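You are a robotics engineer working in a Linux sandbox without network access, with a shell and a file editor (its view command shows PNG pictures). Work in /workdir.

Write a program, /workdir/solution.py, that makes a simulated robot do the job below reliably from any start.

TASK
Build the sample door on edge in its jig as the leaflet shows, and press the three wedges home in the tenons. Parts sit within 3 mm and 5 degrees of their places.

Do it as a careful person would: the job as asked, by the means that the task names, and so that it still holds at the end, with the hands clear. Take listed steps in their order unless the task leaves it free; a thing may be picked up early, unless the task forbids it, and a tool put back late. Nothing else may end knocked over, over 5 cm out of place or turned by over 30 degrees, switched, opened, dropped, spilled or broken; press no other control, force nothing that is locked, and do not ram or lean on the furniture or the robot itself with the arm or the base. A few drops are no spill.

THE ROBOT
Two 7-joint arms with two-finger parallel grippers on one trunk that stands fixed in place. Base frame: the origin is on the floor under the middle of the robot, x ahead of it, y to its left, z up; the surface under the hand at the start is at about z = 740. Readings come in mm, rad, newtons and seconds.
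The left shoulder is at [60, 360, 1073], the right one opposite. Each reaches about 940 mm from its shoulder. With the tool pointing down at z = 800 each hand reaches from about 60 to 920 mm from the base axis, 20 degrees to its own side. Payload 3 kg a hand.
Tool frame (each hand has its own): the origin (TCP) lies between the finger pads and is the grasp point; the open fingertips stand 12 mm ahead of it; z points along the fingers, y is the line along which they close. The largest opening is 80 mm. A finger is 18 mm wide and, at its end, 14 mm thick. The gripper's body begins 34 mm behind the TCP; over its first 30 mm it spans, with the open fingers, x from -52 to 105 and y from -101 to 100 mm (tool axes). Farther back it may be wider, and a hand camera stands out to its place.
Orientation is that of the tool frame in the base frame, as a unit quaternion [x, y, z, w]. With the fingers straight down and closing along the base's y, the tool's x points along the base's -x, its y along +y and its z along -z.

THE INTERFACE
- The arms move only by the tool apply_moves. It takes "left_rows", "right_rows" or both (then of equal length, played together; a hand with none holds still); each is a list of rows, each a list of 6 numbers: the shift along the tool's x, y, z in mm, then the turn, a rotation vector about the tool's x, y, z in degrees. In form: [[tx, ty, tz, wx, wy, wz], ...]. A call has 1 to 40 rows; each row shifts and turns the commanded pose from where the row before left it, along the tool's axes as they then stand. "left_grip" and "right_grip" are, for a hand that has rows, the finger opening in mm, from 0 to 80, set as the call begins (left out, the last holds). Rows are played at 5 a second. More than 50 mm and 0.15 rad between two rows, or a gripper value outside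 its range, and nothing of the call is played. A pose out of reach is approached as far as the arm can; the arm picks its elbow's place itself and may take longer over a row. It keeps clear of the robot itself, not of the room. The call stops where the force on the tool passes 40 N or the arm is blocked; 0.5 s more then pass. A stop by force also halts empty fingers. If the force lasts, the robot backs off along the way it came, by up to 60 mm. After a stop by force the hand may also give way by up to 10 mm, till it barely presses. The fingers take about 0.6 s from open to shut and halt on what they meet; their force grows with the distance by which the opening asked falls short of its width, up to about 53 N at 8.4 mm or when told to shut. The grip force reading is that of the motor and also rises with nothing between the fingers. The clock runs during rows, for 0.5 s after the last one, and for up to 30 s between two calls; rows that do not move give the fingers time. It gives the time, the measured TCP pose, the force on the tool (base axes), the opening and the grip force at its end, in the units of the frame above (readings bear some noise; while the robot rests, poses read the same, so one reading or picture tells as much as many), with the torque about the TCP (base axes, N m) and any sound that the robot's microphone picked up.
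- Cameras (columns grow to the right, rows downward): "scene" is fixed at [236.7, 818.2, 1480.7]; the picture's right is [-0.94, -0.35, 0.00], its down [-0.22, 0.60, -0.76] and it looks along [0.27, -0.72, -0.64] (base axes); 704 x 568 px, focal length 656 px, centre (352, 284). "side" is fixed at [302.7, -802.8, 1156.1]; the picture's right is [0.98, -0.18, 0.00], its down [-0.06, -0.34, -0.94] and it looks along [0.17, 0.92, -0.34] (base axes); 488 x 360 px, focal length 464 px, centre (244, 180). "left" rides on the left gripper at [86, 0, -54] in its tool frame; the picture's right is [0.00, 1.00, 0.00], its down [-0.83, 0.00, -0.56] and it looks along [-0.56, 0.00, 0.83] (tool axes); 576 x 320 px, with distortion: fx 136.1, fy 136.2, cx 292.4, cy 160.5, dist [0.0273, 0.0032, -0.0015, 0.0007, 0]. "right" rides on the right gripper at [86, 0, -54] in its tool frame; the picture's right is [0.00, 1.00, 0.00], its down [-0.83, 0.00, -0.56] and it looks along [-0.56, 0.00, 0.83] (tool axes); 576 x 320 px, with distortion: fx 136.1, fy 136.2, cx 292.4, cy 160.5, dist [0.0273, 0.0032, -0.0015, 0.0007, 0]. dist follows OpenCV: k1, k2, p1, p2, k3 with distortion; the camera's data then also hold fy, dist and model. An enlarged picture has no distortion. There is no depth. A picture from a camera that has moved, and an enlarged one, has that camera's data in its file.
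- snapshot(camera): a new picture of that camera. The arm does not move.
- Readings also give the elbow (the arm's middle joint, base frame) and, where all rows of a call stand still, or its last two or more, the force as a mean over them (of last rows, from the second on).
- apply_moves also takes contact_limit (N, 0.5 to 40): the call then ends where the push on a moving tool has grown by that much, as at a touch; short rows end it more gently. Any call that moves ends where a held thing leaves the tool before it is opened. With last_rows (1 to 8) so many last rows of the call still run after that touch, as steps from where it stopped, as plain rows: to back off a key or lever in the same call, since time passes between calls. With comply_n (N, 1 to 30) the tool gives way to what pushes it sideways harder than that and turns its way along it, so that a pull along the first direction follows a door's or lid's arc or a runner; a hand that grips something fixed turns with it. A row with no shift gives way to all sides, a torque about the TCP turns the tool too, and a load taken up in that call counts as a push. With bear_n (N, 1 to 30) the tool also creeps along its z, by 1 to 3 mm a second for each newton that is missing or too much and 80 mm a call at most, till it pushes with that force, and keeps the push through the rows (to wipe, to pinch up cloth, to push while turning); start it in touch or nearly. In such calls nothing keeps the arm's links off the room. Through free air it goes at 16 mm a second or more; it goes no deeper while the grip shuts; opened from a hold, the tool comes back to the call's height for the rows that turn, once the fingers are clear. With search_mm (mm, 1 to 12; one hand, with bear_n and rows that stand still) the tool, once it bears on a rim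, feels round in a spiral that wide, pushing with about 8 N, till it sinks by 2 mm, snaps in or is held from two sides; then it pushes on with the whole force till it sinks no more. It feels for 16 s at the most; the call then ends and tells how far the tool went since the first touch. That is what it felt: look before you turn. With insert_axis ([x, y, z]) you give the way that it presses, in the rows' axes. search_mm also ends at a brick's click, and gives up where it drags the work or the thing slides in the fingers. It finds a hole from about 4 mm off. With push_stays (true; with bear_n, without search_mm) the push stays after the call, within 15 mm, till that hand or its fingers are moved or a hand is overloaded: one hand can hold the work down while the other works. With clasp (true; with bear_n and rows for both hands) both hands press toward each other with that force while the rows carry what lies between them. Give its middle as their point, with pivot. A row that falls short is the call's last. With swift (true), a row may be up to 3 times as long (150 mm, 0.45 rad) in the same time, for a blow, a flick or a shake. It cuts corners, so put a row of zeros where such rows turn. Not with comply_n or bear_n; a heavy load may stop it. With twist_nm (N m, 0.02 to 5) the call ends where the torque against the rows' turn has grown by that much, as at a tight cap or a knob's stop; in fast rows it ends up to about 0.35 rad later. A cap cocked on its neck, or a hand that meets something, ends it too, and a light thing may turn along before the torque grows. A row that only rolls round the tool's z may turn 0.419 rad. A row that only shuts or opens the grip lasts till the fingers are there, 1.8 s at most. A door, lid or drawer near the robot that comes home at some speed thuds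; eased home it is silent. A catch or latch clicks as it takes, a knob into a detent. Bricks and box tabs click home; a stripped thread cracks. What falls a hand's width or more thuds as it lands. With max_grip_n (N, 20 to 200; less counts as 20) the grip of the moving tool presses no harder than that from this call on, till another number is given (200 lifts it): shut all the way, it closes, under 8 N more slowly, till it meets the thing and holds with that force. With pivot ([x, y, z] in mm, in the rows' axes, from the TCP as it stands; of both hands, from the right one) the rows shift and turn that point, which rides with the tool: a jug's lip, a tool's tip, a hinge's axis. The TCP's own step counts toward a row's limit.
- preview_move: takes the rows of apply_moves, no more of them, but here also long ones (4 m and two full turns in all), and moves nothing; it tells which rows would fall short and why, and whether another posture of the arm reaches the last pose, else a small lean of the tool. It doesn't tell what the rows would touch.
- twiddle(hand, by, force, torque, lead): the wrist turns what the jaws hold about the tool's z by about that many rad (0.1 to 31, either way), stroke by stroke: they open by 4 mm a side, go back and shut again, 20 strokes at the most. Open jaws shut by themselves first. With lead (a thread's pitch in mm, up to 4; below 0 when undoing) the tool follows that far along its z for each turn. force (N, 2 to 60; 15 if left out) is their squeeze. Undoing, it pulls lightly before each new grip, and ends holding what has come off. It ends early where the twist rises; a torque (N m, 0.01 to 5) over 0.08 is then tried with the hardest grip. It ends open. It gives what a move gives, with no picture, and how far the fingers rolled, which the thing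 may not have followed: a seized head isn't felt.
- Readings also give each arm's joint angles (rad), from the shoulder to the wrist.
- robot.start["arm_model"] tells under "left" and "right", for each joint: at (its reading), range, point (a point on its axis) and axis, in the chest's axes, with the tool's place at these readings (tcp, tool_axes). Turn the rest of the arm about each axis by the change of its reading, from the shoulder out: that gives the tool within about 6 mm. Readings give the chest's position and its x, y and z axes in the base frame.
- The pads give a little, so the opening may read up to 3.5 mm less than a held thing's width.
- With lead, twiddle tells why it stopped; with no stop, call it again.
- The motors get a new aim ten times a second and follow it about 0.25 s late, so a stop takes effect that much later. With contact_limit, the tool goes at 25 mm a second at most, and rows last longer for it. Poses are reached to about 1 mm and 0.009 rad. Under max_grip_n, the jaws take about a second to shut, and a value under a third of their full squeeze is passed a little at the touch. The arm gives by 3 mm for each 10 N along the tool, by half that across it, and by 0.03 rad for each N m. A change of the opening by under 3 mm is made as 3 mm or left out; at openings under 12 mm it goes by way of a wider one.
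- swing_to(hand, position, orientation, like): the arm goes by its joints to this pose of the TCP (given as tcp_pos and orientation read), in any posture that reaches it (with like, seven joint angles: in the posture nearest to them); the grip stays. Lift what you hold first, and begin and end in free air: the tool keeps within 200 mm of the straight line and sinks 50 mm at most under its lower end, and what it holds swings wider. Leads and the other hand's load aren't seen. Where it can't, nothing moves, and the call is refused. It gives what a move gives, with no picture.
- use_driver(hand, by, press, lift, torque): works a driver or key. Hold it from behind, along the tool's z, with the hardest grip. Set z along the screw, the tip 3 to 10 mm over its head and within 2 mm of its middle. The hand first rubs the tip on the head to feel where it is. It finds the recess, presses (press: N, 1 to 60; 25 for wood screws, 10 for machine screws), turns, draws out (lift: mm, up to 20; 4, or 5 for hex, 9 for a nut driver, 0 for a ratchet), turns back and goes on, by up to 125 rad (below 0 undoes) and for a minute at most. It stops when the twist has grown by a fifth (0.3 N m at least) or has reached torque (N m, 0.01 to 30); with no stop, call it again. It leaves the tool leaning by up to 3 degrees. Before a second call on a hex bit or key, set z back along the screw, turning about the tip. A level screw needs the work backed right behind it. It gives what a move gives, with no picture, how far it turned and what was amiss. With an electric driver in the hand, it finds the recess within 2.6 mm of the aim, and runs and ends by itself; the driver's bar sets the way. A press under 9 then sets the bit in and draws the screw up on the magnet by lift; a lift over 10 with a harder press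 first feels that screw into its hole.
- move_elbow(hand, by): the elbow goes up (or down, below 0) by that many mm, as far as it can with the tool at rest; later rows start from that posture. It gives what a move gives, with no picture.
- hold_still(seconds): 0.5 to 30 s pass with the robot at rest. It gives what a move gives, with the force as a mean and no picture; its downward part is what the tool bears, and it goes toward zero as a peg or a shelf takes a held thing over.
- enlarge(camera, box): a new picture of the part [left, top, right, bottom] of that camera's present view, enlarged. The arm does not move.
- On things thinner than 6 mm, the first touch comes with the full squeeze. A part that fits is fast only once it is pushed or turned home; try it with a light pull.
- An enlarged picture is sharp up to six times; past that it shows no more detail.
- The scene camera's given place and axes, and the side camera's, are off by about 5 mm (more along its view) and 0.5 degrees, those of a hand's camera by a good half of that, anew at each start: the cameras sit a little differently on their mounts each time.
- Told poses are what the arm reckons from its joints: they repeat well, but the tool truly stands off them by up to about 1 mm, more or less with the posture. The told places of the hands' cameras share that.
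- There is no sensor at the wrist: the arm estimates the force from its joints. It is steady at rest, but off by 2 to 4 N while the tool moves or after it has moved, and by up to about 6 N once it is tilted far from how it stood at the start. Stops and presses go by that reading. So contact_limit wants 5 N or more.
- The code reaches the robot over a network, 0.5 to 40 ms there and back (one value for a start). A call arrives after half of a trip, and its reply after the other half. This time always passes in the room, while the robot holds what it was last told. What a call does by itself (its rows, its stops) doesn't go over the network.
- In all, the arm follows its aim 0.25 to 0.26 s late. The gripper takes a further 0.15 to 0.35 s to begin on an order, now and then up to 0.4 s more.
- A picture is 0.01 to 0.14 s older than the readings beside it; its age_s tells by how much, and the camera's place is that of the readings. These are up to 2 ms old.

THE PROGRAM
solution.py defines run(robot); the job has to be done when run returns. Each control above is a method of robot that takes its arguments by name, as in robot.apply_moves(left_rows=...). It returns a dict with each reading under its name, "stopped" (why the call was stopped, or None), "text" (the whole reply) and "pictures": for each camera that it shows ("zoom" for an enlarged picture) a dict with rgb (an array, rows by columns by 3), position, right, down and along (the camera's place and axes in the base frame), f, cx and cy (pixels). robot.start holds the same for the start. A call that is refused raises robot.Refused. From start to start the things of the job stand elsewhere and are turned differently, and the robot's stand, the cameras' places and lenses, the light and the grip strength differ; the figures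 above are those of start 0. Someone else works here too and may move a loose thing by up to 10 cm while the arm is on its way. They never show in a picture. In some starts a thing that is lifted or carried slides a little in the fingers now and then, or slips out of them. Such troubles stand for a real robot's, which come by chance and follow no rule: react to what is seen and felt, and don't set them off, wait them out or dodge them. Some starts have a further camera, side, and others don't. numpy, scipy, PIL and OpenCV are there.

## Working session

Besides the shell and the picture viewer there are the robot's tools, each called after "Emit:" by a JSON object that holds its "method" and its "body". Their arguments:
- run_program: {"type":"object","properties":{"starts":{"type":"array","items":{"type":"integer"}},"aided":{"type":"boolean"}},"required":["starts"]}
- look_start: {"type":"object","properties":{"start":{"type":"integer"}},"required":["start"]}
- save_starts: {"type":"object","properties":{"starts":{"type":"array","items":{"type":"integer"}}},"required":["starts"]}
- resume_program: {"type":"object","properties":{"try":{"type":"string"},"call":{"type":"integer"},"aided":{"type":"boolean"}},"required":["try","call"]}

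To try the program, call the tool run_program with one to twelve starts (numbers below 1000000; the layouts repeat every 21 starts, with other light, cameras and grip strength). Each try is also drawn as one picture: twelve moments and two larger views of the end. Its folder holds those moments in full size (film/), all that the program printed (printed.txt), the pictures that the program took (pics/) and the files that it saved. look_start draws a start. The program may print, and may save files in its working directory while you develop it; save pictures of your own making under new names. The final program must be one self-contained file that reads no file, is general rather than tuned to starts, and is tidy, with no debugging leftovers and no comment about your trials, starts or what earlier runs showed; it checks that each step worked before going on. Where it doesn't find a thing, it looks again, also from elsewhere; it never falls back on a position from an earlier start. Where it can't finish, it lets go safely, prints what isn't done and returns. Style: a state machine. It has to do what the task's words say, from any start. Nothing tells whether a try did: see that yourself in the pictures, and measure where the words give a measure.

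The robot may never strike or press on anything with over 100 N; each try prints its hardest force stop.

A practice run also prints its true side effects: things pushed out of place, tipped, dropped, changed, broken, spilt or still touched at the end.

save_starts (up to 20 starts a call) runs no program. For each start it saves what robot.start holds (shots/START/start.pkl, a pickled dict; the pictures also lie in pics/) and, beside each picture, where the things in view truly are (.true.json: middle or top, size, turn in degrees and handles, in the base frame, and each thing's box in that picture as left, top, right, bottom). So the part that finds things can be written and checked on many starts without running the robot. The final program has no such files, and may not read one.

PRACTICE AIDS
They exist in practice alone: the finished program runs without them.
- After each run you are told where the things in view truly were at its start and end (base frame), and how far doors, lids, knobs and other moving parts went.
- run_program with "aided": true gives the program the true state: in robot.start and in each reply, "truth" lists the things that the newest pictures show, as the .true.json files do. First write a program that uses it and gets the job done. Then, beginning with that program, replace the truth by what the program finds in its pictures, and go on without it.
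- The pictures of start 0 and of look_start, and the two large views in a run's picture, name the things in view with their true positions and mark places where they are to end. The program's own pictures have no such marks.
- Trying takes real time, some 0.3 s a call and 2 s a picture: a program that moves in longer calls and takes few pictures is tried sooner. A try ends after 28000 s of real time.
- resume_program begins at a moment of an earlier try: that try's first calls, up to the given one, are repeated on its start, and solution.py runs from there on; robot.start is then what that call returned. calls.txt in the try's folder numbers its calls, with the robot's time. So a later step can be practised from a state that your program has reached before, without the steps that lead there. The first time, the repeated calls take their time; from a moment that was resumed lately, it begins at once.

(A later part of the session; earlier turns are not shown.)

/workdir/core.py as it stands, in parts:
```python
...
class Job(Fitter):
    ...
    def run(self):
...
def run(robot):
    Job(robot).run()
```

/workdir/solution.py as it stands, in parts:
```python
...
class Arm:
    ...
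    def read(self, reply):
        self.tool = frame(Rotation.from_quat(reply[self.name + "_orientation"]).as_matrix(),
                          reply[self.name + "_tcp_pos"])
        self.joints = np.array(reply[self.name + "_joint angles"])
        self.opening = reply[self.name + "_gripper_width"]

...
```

```bash
cd /workdir && (python -m pyflakes solution.py 2>&1 | head); python - <<'E'
import ast,sys
src=open('/workdir/solution.py').read()
t=ast.parse(src)
# locals assigned but never read
for f in ast.walk(t):
    if isinstance(f,(ast.FunctionDef,)):
        st=set();ld=set()
        for n in ast.walk(f):
            if isinstance(n,ast.Name):
                (st if isinstance(n.ctx,ast.Store) else ld).add(n.id)
        args={a.arg for a in f.args.args}
        un=[x for x in (st|args)-ld if x not in('_','self')]
        if un: print(f.name,f.lineno,un)
print(max(len(l) for l in src.splitlines()))
E
grep -n "print(" solution.py; grep -n "#" solution.py | grep -v "^[0-9]*:# ---" | cut -c1-170 | head -120
```

```text
python3.13: No module named pyflakes
120
2285:                print(f"Trouble in state {self.state}: {trouble}")
2393:            print("A part is stuck through the leaflet and cannot be taken without carrying the leaflet off.")
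2571:                print(f"Trouble at the end: {trouble}")
2573:        print("Not done: " + ", ".join(undone) if undone else "The door is built and wedged.")
290:# A part's x runs along the door, its y through the door and its z upward, as it sits when built.
292:PITCH, SLOT, GROOVE = 132.0, 4.9, 6.0       # between rails; half width and depth of the grooves
371:# The fixtures are screwed to the bench.  Its frame lies under the jig's middle, x across the jig.
384:# The hand in its tool frame: body, flange, wrist, side box, camera and the camera's stalk.
402:# Middle and half range of each colour, as warmth log(r / b) and greenness log(g / sqrt(r b)).
414:FIRM = np.array([0.8, 0.6, 0.8, 0.01, 0.015, 0.01])     # how well a grip is known, in the tool's axes
415:SLID = np.array([4.0, 1.0, 4.0, 0.02, 0.1, 0.02])       # and how well once the part has slid
429:        self.loose = False                      # a part that is not yet in the door
430:        self.sure = True                        # its kind, and which way round it is, are beyond doubt
431:        self.attempts = []                      # the arms that have tried to get it from where it lies
689:        self.held, self.grip = None, None       # the held thing and its pose in the tool frame
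967:        self.against -= np.minimum(self.against, np.maximum(has, 4) // 3 - 1)   # glare and shade mislead some of many
974:            if colour != "wood":    # small parts count against the bench's top alone, as the room has their colours
1101:        if thing.shape.colour:      # edges that match well count even where glare washes the colour out
1225:# Where the fingers may pinch each family of parts: closing axis, width, places.
1228:TENON_SITES = [(0, 0, 64), (0, 0, -80)]     # no edge of a pad may lie along the fork's root, where it can catch
1236:SIGHT = unit((-86, 0, 54 + PAD_MIDDLE))     # from the hand's camera to the pads
1283:        if name == "wedge":     # seen end on, it shows too little; held by its edges, its tip has to stay free
1330:        self.latest = None      # the part that a hand last went for
1362:    # -- moving
1446:    # -- looking
1467:        blockers = np.delete(blockers, [11, 12], 0)     # the camera itself and its stalk
1587:EASY = 3.5      # the highest cost of a grasp that is taken without making room first
1589:# How a part may be set down: on a face if the hold allows it, else with an end first or on edge.
1649:        if thing.shape.colour != "wood" and abs(flat[2, 1]) > 0.999 and abs(gap) < 5:    # a thin part on its face
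1735:    # -- from hand to hand
1752:        total += ((parts[:, 0, 3] - self.bench[0, 3] + 125) / 100) ** 2     # best over the open bench before the jig
1864:    # -- making room
1924:        costs += (heights.max() - heights) / 3      # on a slope the fingertips would slip off
2033:FRONT = 80.0    # parts come to the door from so far on its open side
2035:# A part goes in tilted, so that one long edge of it dips under the rim, and is slid against the far
2036:# wall before it is set upright.  Height of the rim over the bench, half width at that edge, tilt
2037:# (degrees), where the edge starts and ends across the door, how deep it dips.
2053:        self.play = 0.7 if name == "hinge stile" else 1.3      # step along the door between attempts
2268:    PATIENCE, STAMINA = 12, 70      # troubles and states allowed for one part
2273:        self.arm, self.task = self.arms[0], None    # the arm at work and its plan
2274:        self.open = []                              # the seats it works for; none while it clears the way
2275:        self.targets, self.stuck = [], []           # the parts to be taken next, and those that need more room
2276:        self.passes = 0                             # detours since the held part was taken up
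2277:        self.searches = 0                           # since a part was last taken up
```

Emit:
{"method": "run_program", "body": {"starts": [125,126,127,128,129]}}

```text
start 125: the program ran to its end; ended at 1349 s after 1068 calls; force stops 0; side effects: none; picture: runs/052_start125/film.png
truly, at the start (base frame, mm): hinge stile middle [551.0, -286.0, 758.0], turned -4.0 degrees; lock stile middle [514.0, -47.0, 758.0], turned -97.0 degrees; end rail middle [416.0, 46.0, 751.0], turned 169.0 degrees; lock rail middle [697.0, 34.0, 758.0], turned 68.0 degrees; end rail middle [530.0, 287.0, 758.0], turned 96.0 degrees; red door board middle [451.0, -380.0, 767.0], turned -90.0 degrees; red door board middle [583.0, -380.0, 767.0], turned -90.0 degrees; white door board middle [539.0, -380.0, 767.0], turned -90.0 degrees; white door board middle [671.0, -380.0, 767.0], turned -90.0 degrees; red door board middle [495.0, -380.0, 767.0], turned -90.0 degrees; red door board middle [627.0, -380.0, 767.0], turned -90.0 degrees; tenon wedge middle [516.0, 325.0, 763.0], turned -90.0 degrees; tenon wedge middle [566.0, 325.0, 763.0], turned -90.0 degrees; tenon wedge middle [614.0, 325.0, 763.0], turned -90.0 degrees; leaflet middle [835.0, -70.0, 873.0], turned -90.0 degrees
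truly, at the end (base frame, mm): hinge stile middle [606.0, -80.0, 766.0], turned -90.0 degrees; lock stile middle [606.0, -81.0, 922.0], turned -90.0 degrees; end rail middle [606.0, -212.0, 853.0], turned 90.0 degrees; lock rail middle [606.0, -80.0, 853.0], turned 90.0 degrees; end rail middle [606.0, 52.0, 853.0], turned -90.0 degrees; red door board middle [606.0, -14.0, 887.0], turned -90.0 degrees; red door board middle [606.0, -146.0, 800.0], turned -90.0 degrees; white door board middle [606.0, -14.0, 843.0], turned 90.0 degrees; white door board middle [606.0, -146.0, 843.0], turned 90.0 degrees; red door board middle [606.0, -146.0, 887.0], turned 90.0 degrees; red door board middle [606.0, -14.0, 800.0], turned 90.0 degrees; tenon wedge middle [606.0, -212.0, 943.0], turned -90.0 degrees; tenon wedge middle [606.0, -80.0, 943.0], turned -90.0 degrees; tenon wedge middle [606.0, 52.0, 943.0], turned -90.0 degrees
Trouble in state fetch: the wedge is not where it was
Trouble in state fetch: the wedge is not where it was
Trouble in state fetch: the wedge is not where it was
Trouble in state fit_in: the wedge has left the fingers
Trouble in state fit_in: the wedge has left the fingers
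The door is built and wedged.

start 126: the program ran to its end; ended at 824 s after 579 calls; force stops 0; side effects: none; picture: runs/052_start126/film.png
truly, at the start (base frame, mm): hinge stile middle [429.0, -32.0, 758.0], turned -94.0 degrees; lock stile middle [348.0, 51.0, 758.0], turned -81.0 degrees; end rail middle [729.0, 436.0, 751.0], turned 28.0 degrees; lock rail middle [409.0, 184.0, 751.0], turned 59.0 degrees; end rail middle [654.0, 45.0, 751.0], turned 16.0 degrees; red door board middle [401.0, -280.0, 767.0], turned -90.0 degrees; red door board middle [533.0, -280.0, 767.0], turned -90.0 degrees; white door board middle [489.0, -280.0, 767.0], turned -90.0 degrees; white door board middle [621.0, -280.0, 767.0], turned -90.0 degrees; red door board middle [445.0, -280.0, 767.0], turned -90.0 degrees; red door board middle [577.0, -280.0, 767.0], turned -90.0 degrees; tenon wedge middle [468.0, 425.0, 763.0], turned -90.0 degrees; tenon wedge middle [516.0, 425.0, 763.0], turned -90.0 degrees; tenon wedge middle [564.0, 425.0, 763.0], turned -90.0 degrees; leaflet middle [795.0, 9.0, 873.0], turned -91.0 degrees; mitred side middle [521.0, -533.0, 751.0], turned 0.0 degrees
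truly, at the end (base frame, mm): hinge stile middle [556.0, 20.0, 766.0], turned -90.0 degrees; lock stile middle [557.0, 19.0, 922.0], turned -90.0 degrees; end rail middle [557.0, -113.0, 853.0], turned 90.0 degrees; lock rail middle [556.0, 19.0, 853.0], turned -90.0 degrees; end rail middle [557.0, 152.0, 853.0], turned -90.0 degrees; red door board middle [556.0, 86.0, 800.0], turned -90.0 degrees; red door board middle [557.0, -46.0, 887.0], turned -90.0 degrees; white door board middle [556.0, 86.0, 843.0], turned -90.0 degrees; white door board middle [556.0, -47.0, 843.0], turned -90.0 degrees; red door board middle [557.0, 86.0, 887.0], turned -90.0 degrees; red door board middle [556.0, -47.0, 800.0], turned -90.0 degrees; tenon wedge middle [557.0, -113.0, 943.0], turned -90.0 degrees; tenon wedge middle [556.0, 19.0, 943.0], turned 90.0 degrees; tenon wedge middle [557.0, 152.0, 943.0], turned 90.0 degrees; mitred side middle [521.0, -533.0, 751.0], turned 0.0 degrees
The door is built and wedged.

start 127: the program ran to its end; ended at 804 s after 586 calls; force stops 0; side effects: none; picture: runs/052_start127/film.png
truly, at the start (base frame, mm): hinge stile middle [538.0, 11.0, 758.0], turned -94.0 degrees; lock stile middle [432.0, 118.0, 758.0], turned 82.0 degrees; end rail middle [536.0, 159.0, 800.0], turned -100.0 degrees; lock rail middle [572.0, -107.0, 758.0], turned -176.0 degrees; end rail middle [853.0, 265.0, 751.0], turned 37.0 degrees; red door board middle [501.0, -330.0, 767.0], turned -90.0 degrees; red door board middle [633.0, -330.0, 767.0], turned -90.0 degrees; white door board middle [589.0, -330.0, 767.0], turned -90.0 degrees; white door board middle [721.0, -330.0, 767.0], turned -90.0 degrees; red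 door board middle [545.0, -330.0, 767.0], turned -90.0 degrees; red door board middle [677.0, -330.0, 767.0], turned -90.0 degrees; tenon wedge middle [568.0, 375.0, 763.0], turned -90.0 degrees; tenon wedge middle [616.0, 375.0, 763.0], turned -90.0 degrees; tenon wedge middle [664.0, 375.0, 763.0], turned -90.0 degrees; leaflet middle [871.0, -53.0, 873.0], turned -93.0 degrees; mitred side middle [621.0, -583.0, 751.0], turned 0.0 degrees
truly, at the end (base frame, mm): hinge stile middle [656.0, -30.0, 766.0], turned -90.0 degrees; lock stile middle [657.0, -30.0, 922.0], turned 90.0 degrees; end rail middle [657.0, 102.0, 853.0], turned -90.0 degrees; lock rail middle [656.0, -30.0, 853.0], turned 90.0 degrees; end rail middle [656.0, -162.0, 853.0], turned 90.0 degrees; red door board middle [657.0, 36.0, 887.0], turned -90.0 degrees; red door board middle [656.0, -96.0, 800.0], turned -90.0 degrees; white door board middle [656.0, 36.0, 843.0], turned -90.0 degrees; white door board middle [656.0, -96.0, 843.0], turned -90.0 degrees; red door board middle [656.0, -96.0, 887.0], turned -90.0 degrees; red door board middle [656.0, 36.0, 800.0], turned -90.0 degrees; tenon wedge middle [656.0, -30.0, 943.0], turned -90.0 degrees; tenon wedge middle [657.0, 102.0, 943.0], turned -90.0 degrees; tenon wedge middle [656.0, -162.0, 943.0], turned -90.0 degrees
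The door is built and wedged.

start 128: the program ran to its end; ended at 834 s after 601 calls; force stops 0; side effects: none; picture: runs/052_start128/film.png
truly, at the start (base frame, mm): hinge stile middle [506.0, -80.0, 758.0], turned -90.0 degrees; lock stile middle [467.0, -148.0, 758.0], turned -89.0 degrees; end rail middle [715.0, 218.0, 751.0], turned -176.0 degrees; lock rail middle [489.0, -115.0, 787.0], turned -73.0 degrees; end rail middle [384.0, 109.0, 751.0], turned 110.0 degrees; red door board middle [451.0, -380.0, 767.0], turned -90.0 degrees; red door board middle [583.0, -380.0, 767.0], turned -90.0 degrees; white door board middle [539.0, -380.0, 767.0], turned -90.0 degrees; white door board middle [671.0, -380.0, 767.0], turned -90.0 degrees; red door board middle [495.0, -380.0, 767.0], turned -90.0 degrees; red door board middle [627.0, -380.0, 767.0], turned -90.0 degrees; tenon wedge middle [518.0, 325.0, 763.0], turned -90.0 degrees; tenon wedge middle [566.0, 325.0, 763.0], turned -90.0 degrees; tenon wedge middle [614.0, 325.0, 763.0], turned -90.0 degrees; leaflet middle [840.0, -80.0, 873.0], turned -90.0 degrees; mitred side middle [571.0, -633.0, 751.0], turned 0.0 degrees
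truly, at the end (base frame, mm): hinge stile middle [606.0, -80.0, 766.0], turned -90.0 degrees; lock stile middle [606.0, -81.0, 922.0], turned -90.0 degrees; end rail middle [606.0, 51.0, 853.0], turned -90.0 degrees; lock rail middle [606.0, -81.0, 853.0], turned -90.0 degrees; end rail middle [606.0, -212.0, 853.0], turned 90.0 degrees; red door board middle [606.0, -15.0, 887.0], turned -90.0 degrees; red door board middle [606.0, -146.0, 800.0], turned -90.0 degrees; white door board middle [606.0, -14.0, 843.0], turned -90.0 degrees; white door board middle [606.0, -146.0, 843.0], turned -90.0 degrees; red door board middle [606.0, -147.0, 887.0], turned -90.0 degrees; red door board middle [606.0, -14.0, 800.0], turned 90.0 degrees; tenon wedge middle [606.0, -212.0, 943.0], turned -90.0 degrees; tenon wedge middle [606.0, -81.0, 943.0], turned -90.0 degrees; tenon wedge middle [606.0, 51.0, 943.0], turned -90.0 degrees
The door is built and wedged.

start 129: the program ran to its end; ended at 843 s after 596 calls; force stops 0; side effects: none; picture: runs/052_start129/film.png
truly, at the start (base frame, mm): hinge stile middle [633.0, -26.0, 758.0], turned 98.0 degrees; lock stile middle [497.0, -48.0, 758.0], turned -100.0 degrees; end rail middle [804.0, 41.0, 758.0], turned -163.0 degrees; lock rail middle [784.0, 378.0, 751.0], turned 16.0 degrees; end rail middle [843.0, 192.0, 751.0], turned -40.0 degrees; red door board middle [551.0, -380.0, 767.0], turned -90.0 degrees; red door board middle [683.0, -380.0, 767.0], turned -90.0 degrees; white door board middle [639.0, -380.0, 767.0], turned -90.0 degrees; white door board middle [771.0, -380.0, 767.0], turned -90.0 degrees; red door board middle [595.0, -380.0, 767.0], turned -90.0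 degrees; red door board middle [727.0, -380.0, 767.0], turned -90.0 degrees; tenon wedge middle [618.0, 325.0, 763.0], turned -90.0 degrees; tenon wedge middle [666.0, 325.0, 763.0], turned -90.0 degrees; tenon wedge middle [714.0, 325.0, 763.0], turned -90.0 degrees; leaflet middle [940.0, -80.0, 873.0], turned -90.0 degrees
truly, at the end (base frame, mm): hinge stile middle [706.0, -80.0, 766.0], turned 90.0 degrees; lock stile middle [706.0, -80.0, 922.0], turned -90.0 degrees; end rail middle [706.0, 52.0, 853.0], turned -90.0 degrees; lock rail middle [706.0, -80.0, 853.0], turned 90.0 degrees; end rail middle [706.0, -212.0, 853.0], turned 90.0 degrees; red door board middle [706.0, -14.0, 887.0], turned -90.0 degrees; red door board middle [706.0, -14.0, 800.0], turned -90.0 degrees; white door board middle [706.0, -14.0, 843.0], turned 90.0 degrees; white door board middle [706.0, -146.0, 843.0], turned 90.0 degrees; red door board middle [706.0, -146.0, 887.0], turned 90.0 degrees; red door board middle [706.0, -146.0, 800.0], turned 90.0 degrees; tenon wedge middle [706.0, -212.0, 943.0], turned -90.0 degrees; tenon wedge middle [706.0, -80.0, 943.0], turned -90.0 degrees; tenon wedge middle [706.0, 52.0, 943.0], turned -90.0 degrees
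The door is built and wedged.
```

View /workdir/runs/052_start125/film.png

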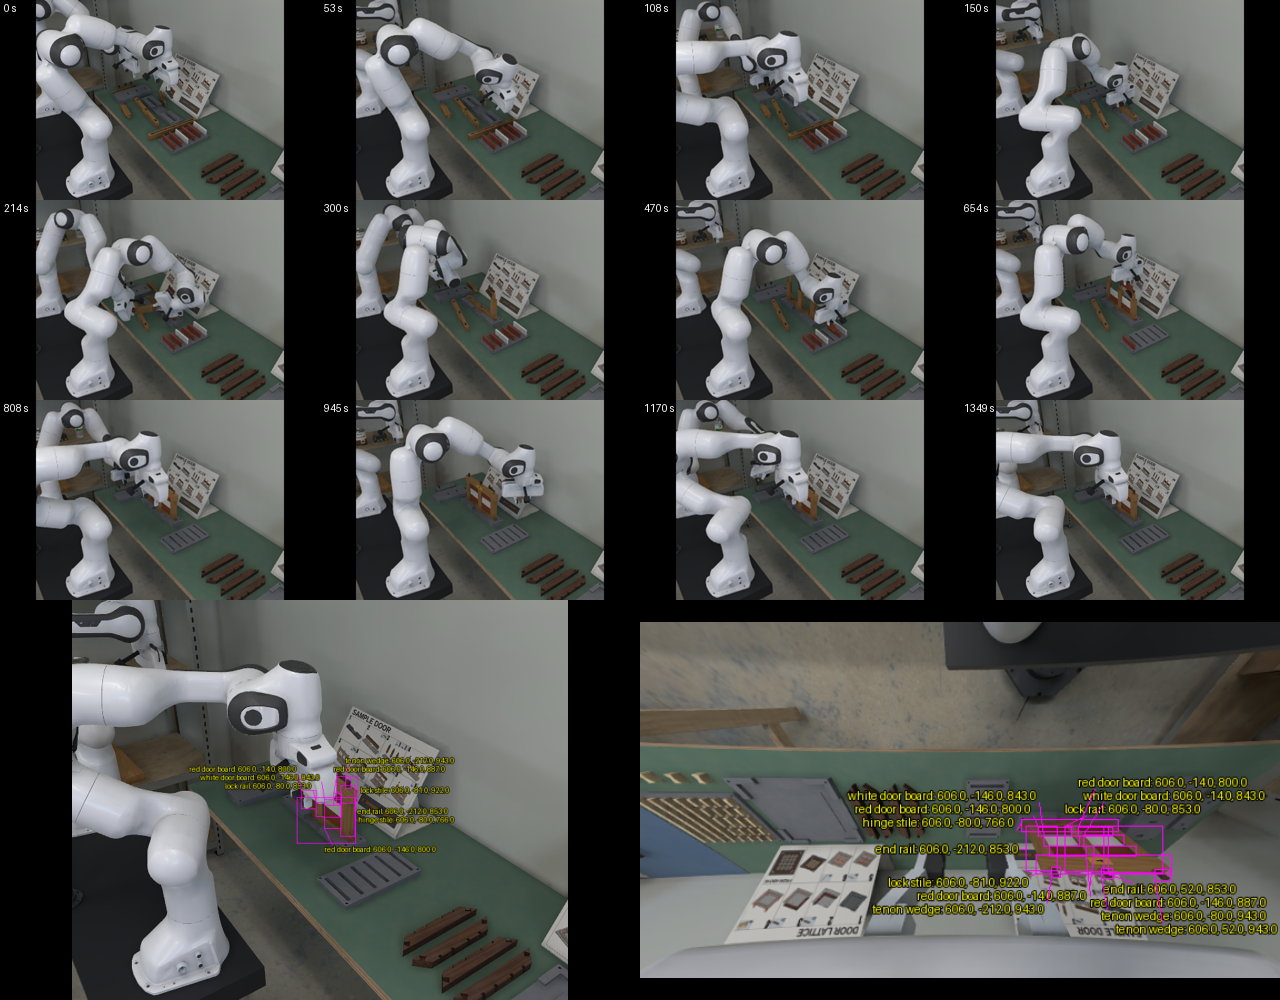

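```bash
cd /workdir && cp solution.py dev/solution_052.py && cmp solution.py runs/052_start125/solution.py; ls runs/052_start125 runs/052_start125/film; ls runs/052_start125/pics | wc -l; cat runs/052_start125/printed.txt; wc -l runs/052_start125/calls.txt; sed -n 1,140p src/70_hands.py
```

```text
runs/052_start125:
calls.txt
film
film.png
pics
printed.txt
solution.py

runs/052_start125/film:
00_0s.png
01_53s.png
02_108s.png
03_150s.png
04_214s.png
05_300s.png
06_470s.png
07_654s.png
08_808s.png
09_945s.png
10_1170s.png
11_1349s.png
834
Trouble in state fetch: the wedge is not where it was
Trouble in state fetch: the wedge is not where it was
Trouble in state fetch: the wedge is not where it was
Trouble in state fit_in: the wedge has left the fingers
Trouble in state fit_in: the wedge has left the fingers
The door is built and wedged.
1068 runs/052_start125/calls.txt

# ---------------------------------------------------------------- taking, passing on and setting down

ROLLS = (-18, -12, -6, 6, 12, 18)
STAND_OFF = 60.0
EASY = 3.5      # the highest cost of a grasp that is taken without making room first

# How a part may be set down: on a face if the hold allows it, else with an end first or on edge.
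FLAT = [(turn(axis, angle), 0) for axis in (X, Y) for angle in (90, -90)]
ASLANT = [(turn(axis, angle), 20 + abs(abs(angle) - 90) / 5) for slant in (15, 30, 50) for axis in (X, Y)
          for angle in (90 + slant, 90 - slant, slant - 90, -slant - 90)]
ON_EDGE = [(np.eye(4), 20), (turn(X, 180), 20)]
RESTS = {"stile": [(np.eye(4), 0), (turn(X, 90), 3), (turn(X, -90), 3), (turn(X, 180), 6)],
         "rail": FLAT + ASLANT, "board": FLAT[:2] + ON_EDGE + ASLANT, "wedge": FLAT + ON_EDGE + ASLANT}


def fingertips(tilt):
    """The tool pose, tilted by so many degrees, in which the lowest edge of the fingertips lies at the origin."""
    return turn(Y, tilt) @ shift(9 * np.sign(tilt), 0, -12)


class Pick:
    """A way for one arm to take one thing."""

    def __init__(self, cost, arm, thing, grasp, opening):
        self.cost, self.arm, self.thing, self.grasp, self.opening = cost, arm, thing, grasp, opening


class Hands(Cell):
    def pick_costs(self, arm, thing, grasps, extra=()):
        obstacles = np.vstack([self.room_for(arm, [thing]), *extra])
        costs, openings = free_grasps(thing.pose, grasps, obstacles)
        tools = thing.pose @ grasps.poses
        costs = arm.reach_costs(tools, costs, obstacles)
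        before = offset(tools, -STAND_OFF * way_in(tools))
        return np.where(np.isfinite(arm.reach_costs(before, costs, obstacles)), costs, np.inf), openings

    def plan_pick(self, thing, onward=None, extra=()):
        """The best way to take the thing, or None.  onward(arm, grasps) gives the cost of what follows."""
        best, chance = None, np.random.default_rng(len(thing.attempts))
        for rolls in ((0,), ROLLS):
            grasps = grasps_of(thing.name, rolls)
            for arm in self.arms:
                costs, openings = self.pick_costs(arm, thing, grasps, extra)
                free = np.flatnonzero(np.isfinite(costs))
                if len(free):
                    totals = costs[free] + (onward(arm, grasps[free]) if onward else 0)
                    totals += thing.attempts.count(arm.name) * (0.5 + 2 * chance.random(len(free)))
                    i = free[totals.argmin()]
                    if best is None or totals.min() < best[0]:
                        best = totals.min(), Pick(costs[i], arm, thing, grasps[i], openings[i])
            if best and best[1].cost < 2.5:
                break

    def covered(self, thing, others):
        """True if one of the others lies on the thing."""
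        others = [other.boxes() for other in others if other is not thing]
        lifted = moved_boxes(raised(np.tile(thing.pose, (3, 1, 1)), (4, 10, 20)), thing.shape.boxes)
        return bool(others) and least_gaps(lifted, np.vstack(others)).min() < -1.5

    def confirm(self, arm, thing, likely=()):
        """Look at the thing from close by and put its pose right.  Asks less of one that was found here again."""
        views = self.close_look(arm, [thing], arm.tool[:3, 3] + 60 * arm.tool[:3, 2], 190, 0.45)
        value, pose = look_for(views, thing, [thing.pose, levelled(thing.pose), *likely], self.all_but(thing))
        flat = levelled(pose)
        gap = rays_into_boxes(flat[:3, 3], -Z[None], self.room([thing]))[0] - thing.shape.high[1]
        if thing.shape.colour != "wood" and abs(flat[2, 1]) > 0.999 and abs(gap) < 5:    # a thin part on its face
            flat_value, flat = look_for(views, thing, [raised(flat, -gap)], self.all_but(thing), LYING)
            note(f"flat {flat_value:.2f} against {value:.2f} gap {gap:.1f}")
            pose = flat if flat_value > 0.5 * value else pose
        note(f"confirm {thing.name} q {value:.2f} moved {np.round(apart(thing.pose, pose), 1)}", views=views, things=[Thing(thing.name, thing.shape, pose)])
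        if value < 0.48 - 0.06 * min(len(thing.attempts), 4):
            raise Lost(f"the {thing.name} is not where it was")
        thing.pose = pose

    def close_on(self, arm, thing, tool, way, grasp):
        """Feel the way in, shut the fingers and check the width of what they hold."""
        start, near = arm.tool, offset(tool, -35 * way)
        if self.follow(arm, between(start, near, 8, 2) + between(near, tool, 8, 2), contact_limit=8):
            self.straight(arm, start)
            raise Lost(f"the fingers met something beside the {thing.name}")
        self.set_grip(arm, 0)
        if not grasp.widths - 11 < arm.opening < grasp.widths + 2.5 or arm.opening < 3:
            self.set_grip(arm, min(80, max(arm.opening, grasp.widths) + 8))
            self.straight(arm, start)
            raise Lost(f"the fingers did not get the {thing.name}")
        grip = inverse(arm.tool) @ thing.pose @ grasp.poses @ inverse(grasp.holds)
        arm.held, arm.grip = thing, offset(grip, (inverse(grasp.holds)[1, 3] - grip[1, 3]) * Y)

    def lift(self, arm, height=70.0):
        """Take the hand up or back into the open, by the freest of a few straight ways."""
        start, obstacles = arm.tool, self.obstacles(arm)
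        ways = [Z, -way_in(start), -start[:3, 2]] + [unit(Z + 0.4 * turn(Z, yaw)[:3, 0]) for yaw in range(0, 360, 45)]

        def freedom(option):
            way, length = option
            tools = np.array([offset(start, way * distance) for distance in (8, 20, 40, height, length)])
            if not arm.solve(tools[-1], arm.joints)[1][0]:
                return -np.inf
            gaps = arm.gaps(tools, obstacles, None, arm.load())
            return np.minimum(gaps[:4], 3).sum() + min(gaps[4], 16) / 8 + way[2] - length / 100

        way, length = max(itertools.product(ways, (height, height + 50)), key=freedom)
        stopped = self.straight(arm, offset(start, 20 * way), 10, contact_limit=15)
        stopped = stopped or self.straight(arm, offset(start, length * way))
        if stopped:
            raise Lost(f"the {arm.name} hand was stopped as it rose: {stopped}")

    def take_up(self, pick):
        """Take a thing and lift it.  False if the hand does not get there or turns out to have no room."""
        arm, thing = pick.arm, pick.thing
        tool = thing.pose @ pick.grasp.poses
        if not self.approach(arm, thing, offset(tool, -STAND_OFF * way_in(tool)), pick.opening):
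            return False
        tool = thing.pose @ pick.grasp.poses
        if arm.gaps(tool, self.obstacles(arm, [thing]))[0] < -0.3:
            return False
        self.close_on(arm, thing, tool, way_in(tool), pick.grasp)
        self.lift(arm)
        self.measure_grip(arm)
        thing.attempts = []
        return True

    def approach(self, arm, thing, tool, opening):
        self.park(self.other(arm))
        self.set_grip(arm, opening)
        thing.attempts.append(arm.name)
        self.latest = thing
        if not self.try_travel(arm, tool):
            return False
        self.confirm(arm, thing)
        return True

    def measure_grip(self, arm, views=None):
        """Find how the held part lies in the fingers, also after it has slid."""
        thing = arm.held
        views = views or self.close_look(arm, [thing], arm.tool[:3, 3], 200)
        value, pose = in_fingers(views, thing, arm.tool, self.all_but(thing))
        note(f"grip {thing.name} q {value:.2f} opening {arm.opening} change {to_twist(inverse(arm.tool) @ pose @ inverse(arm.grip)) * [1, 1, 1, 57, 57, 57]}", views=views, things=[Thing(thing.name, thing.shape.outline, pose)])
```

```bash
cd /workdir && awk '$2>740 && $4=="enlarge"{printf "%s(%s) ",$1,int($2)}' runs/052_start125/calls.txt | fold -w 220; echo; ls runs/052_start125/pics | grep png | tail -235 | sed 's/_zoom.png//' | tr '\n' ' ' | fold -w 220; echo; cat dev/mont.py
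```

```text
520(754) 521(754) 522(755) 523(755) 529(766) 534(772) 538(779) 539(779) 547(794) 548(794) 549(794) 554(802) 559(808) 563(817) 564(817) 565(817) 573(831) 574(831) 575(831) 576(831) 580(838) 583(843) 584(843) 585(843) 586(
843) 589(847) 590(847) 591(847) 592(847) 596(850) 597(850) 598(850) 599(850) 605(859) 606(859) 607(859) 608(859) 612(862) 613(862) 614(862) 615(862) 618(866) 619(866) 620(866) 621(866) 626(878) 632(890) 633(890) 634(890)
 635(890) 639(894) 640(894) 641(894) 642(894) 645(896) 646(897) 647(897) 648(897) 654(905) 655(905) 656(906) 657(906) 660(908) 661(908) 662(908) 663(908) 666(912) 667(912) 668(912) 669(912) 675(922) 676(922) 677(922) 678
(923) 681(925) 682(925) 683(925) 684(925) 687(928) 688(928) 689(928) 690(928) 696(936) 697(936) 698(936) 699(936) 702(939) 703(939) 704(939) 705(939) 709(944) 710(944) 711(945) 712(945) 719(952) 720(952) 721(952) 722(952
) 725(955) 726(955) 727(955) 728(955) 731(958) 732(958) 733(958) 741(973) 748(985) 749(985) 750(985) 751(985) 755(990) 756(990) 757(990) 758(990) 761(993) 762(993) 763(993) 764(993) 769(1001) 770(1001) 771(1001) 772(1001
) 775(1004) 776(1004) 777(1004) 778(1004) 781(1008) 782(1008) 783(1008) 784(1008) 790(1018) 791(1018) 792(1018) 793(1018) 796(1020) 797(1020) 798(1020) 799(1020) 802(1023) 803(1023) 804(1023) 805(1023) 811(1030) 812(1030
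) 813(1031) 814(1031) 817(1034) 818(1034) 819(1034) 820(1034) 824(1038) 825(1038) 826(1038) 827(1038) 832(1043) 833(1044) 834(1044) 835(1044) 838(1046) 839(1046) 840(1046) 841(1046) 844(1048) 845(1048) 846(1049) 850(1055
) 855(1062) 862(1076) 863(1077) 864(1077) 865(1077) 869(1081) 870(1081) 871(1081) 872(1081) 876(1084) 877(1084) 878(1084) 879(1084) 884(1092) 885(1092) 886(1092) 887(1092) 890(1095) 891(1095) 892(1095) 893(1095) 896(1099
) 897(1099) 898(1099) 899(1099) 903(1111) 909(1121) 918(1137) 924(1145) 929(1152) 934(1159) 941(1176) 948(1188) 955(1198) 963(1214) 970(1224) 971(1224) 972(1224) 973(1224) 976(1227) 977(1227) 978(1227) 979(1227) 982(1230
) 983(1230) 984(1230) 985(1230) 990(1238) 991(1238) 992(1238) 993(1238) 996(1241) 997(1241) 998(1241) 999(1241) 1002(1245) 1003(1245) 1004(1245) 1005(1245) 1012(1261) 1017(1268) 1024(1277) 1032(1289) 1039(1302) 1047(1314
) 1053(1328) 1054(1328) 1055(1328) 1063(1342) 1064(1342) 1065(1342) 1066(1342) 
462 466 467 468 476 477 478 479 483 488 489 494 495 496 504 505 506 507 515 520 525 526 527 535 536 537 538 544 545 546 552 553 554 558 559 560 561 568 569 570 571 578 583 587 588 596 597 598 603 609 613 614 615 623 624 
625 626 630 633 634 635 636 639 640 641 642 647 648 649 650 656 657 658 659 663 664 665 666 669 670 671 672 677 683 684 685 686 690 691 692 693 697 698 699 700 706 707 708 709 712 713 714 715 718 719 720 721 727 728 729 
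730 733 734 735 736 739 740 741 742 748 749 750 751 754 755 756 757 762 763 764 765 772 773 774 775 778 779 780 781 784 785 786 794 801 802 803 804 808 809 810 811 814 815 816 817 823 824 825 826 829 830 831 832 835 836 
837 838 844 845 846 847 850 851 852 853 856 857 858 859 865 866 867 868 871 872 873 874 878 879 880 881 886 887 888 889 892 893 894 895 899 900 901 905 910 917 918 919 920 924 925 926 927 931 932 933 934 939 940 941 942 
945 946 947 948 951 952 953 954 959 965 974 980 985 990 998 
import sys
from PIL import Image, ImageDraw
import os
out=sys.argv[1]; nc=int(sys.argv[2]); fs=sys.argv[3:]
ims=[Image.open(f).convert('RGB') for f in fs]
w=max(i.size[0] for i in ims);h=max(i.size[1] for i in ims)
nr=(len(ims)+nc-1)//nc
m=Image.new('RGB',(w*nc,h*nr))
for k,(i,f) in enumerate(zip(ims,fs)):
    ImageDraw.Draw(i).text((3,3),os.path.basename(f),fill=(255,255,0))
    m.paste(i,((k%nc)*w,(k//nc)*h))
m.save(out)
```

```bash
cd /workdir && ls runs/052_start125/pics | grep png | sed 's/_.*//' | sort -n | tail -24 | tr '\n' ' '; python - <<'E'
import os,subprocess
d='runs/052_start125/pics/'
calls=[l.split() for l in open('runs/052_start125/calls.txt')]
en=[int(c[0]) for c in calls if c[-1]=='enlarge']
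fs=sorted([f for f in os.listdir(d) if f.endswith('zoom.png')],key=lambda f:int(f.split('_')[0]))
print(len(en),len(fs))
m=dict(zip(en,fs))
def mont(out,cs,nc=3):
    subprocess.run(['python','dev/mont.py',out,str(nc)]+[d+m[c] for c in cs]); print([ (c,m[c]) for c in cs])
mont('pics/w125a.png',[529,534,554,559,580,626,741,850,855])
mont('pics/w125b.png',[903,909,918,924,929,934,941,948,955,963,1012,1017,1024,1032,1039],3)
E
```

```text
1049 1050 1051 1054 1055 1056 1057 1060 1061 1062 1063 1070 1075 1082 1090 1098 1106 1112 1113 1114 1122 1123 1124 1125 413 413
[(529, '578_zoom.png'), (534, '583_zoom.png'), (554, '603_zoom.png'), (559, '609_zoom.png'), (580, '630_zoom.png'), (626, '677_zoom.png'), (741, '794_zoom.png'), (850, '905_zoom.png'), (855, '910_zoom.png')]
[(903, '959_zoom.png'), (909, '965_zoom.png'), (918, '974_zoom.png'), (924, '980_zoom.png'), (929, '985_zoom.png'), (934, '990_zoom.png'), (941, '998_zoom.png'), (948, '1005_zoom.png'), (955, '1012_zoom.png'), (963, '1020_zoom.png'), (1012, '1070_zoom.png'), (1017, '1075_zoom.png'), (1024, '1082_zoom.png'), (1032, '1090_zoom.png'), (1039, '1098_zoom.png')]
```

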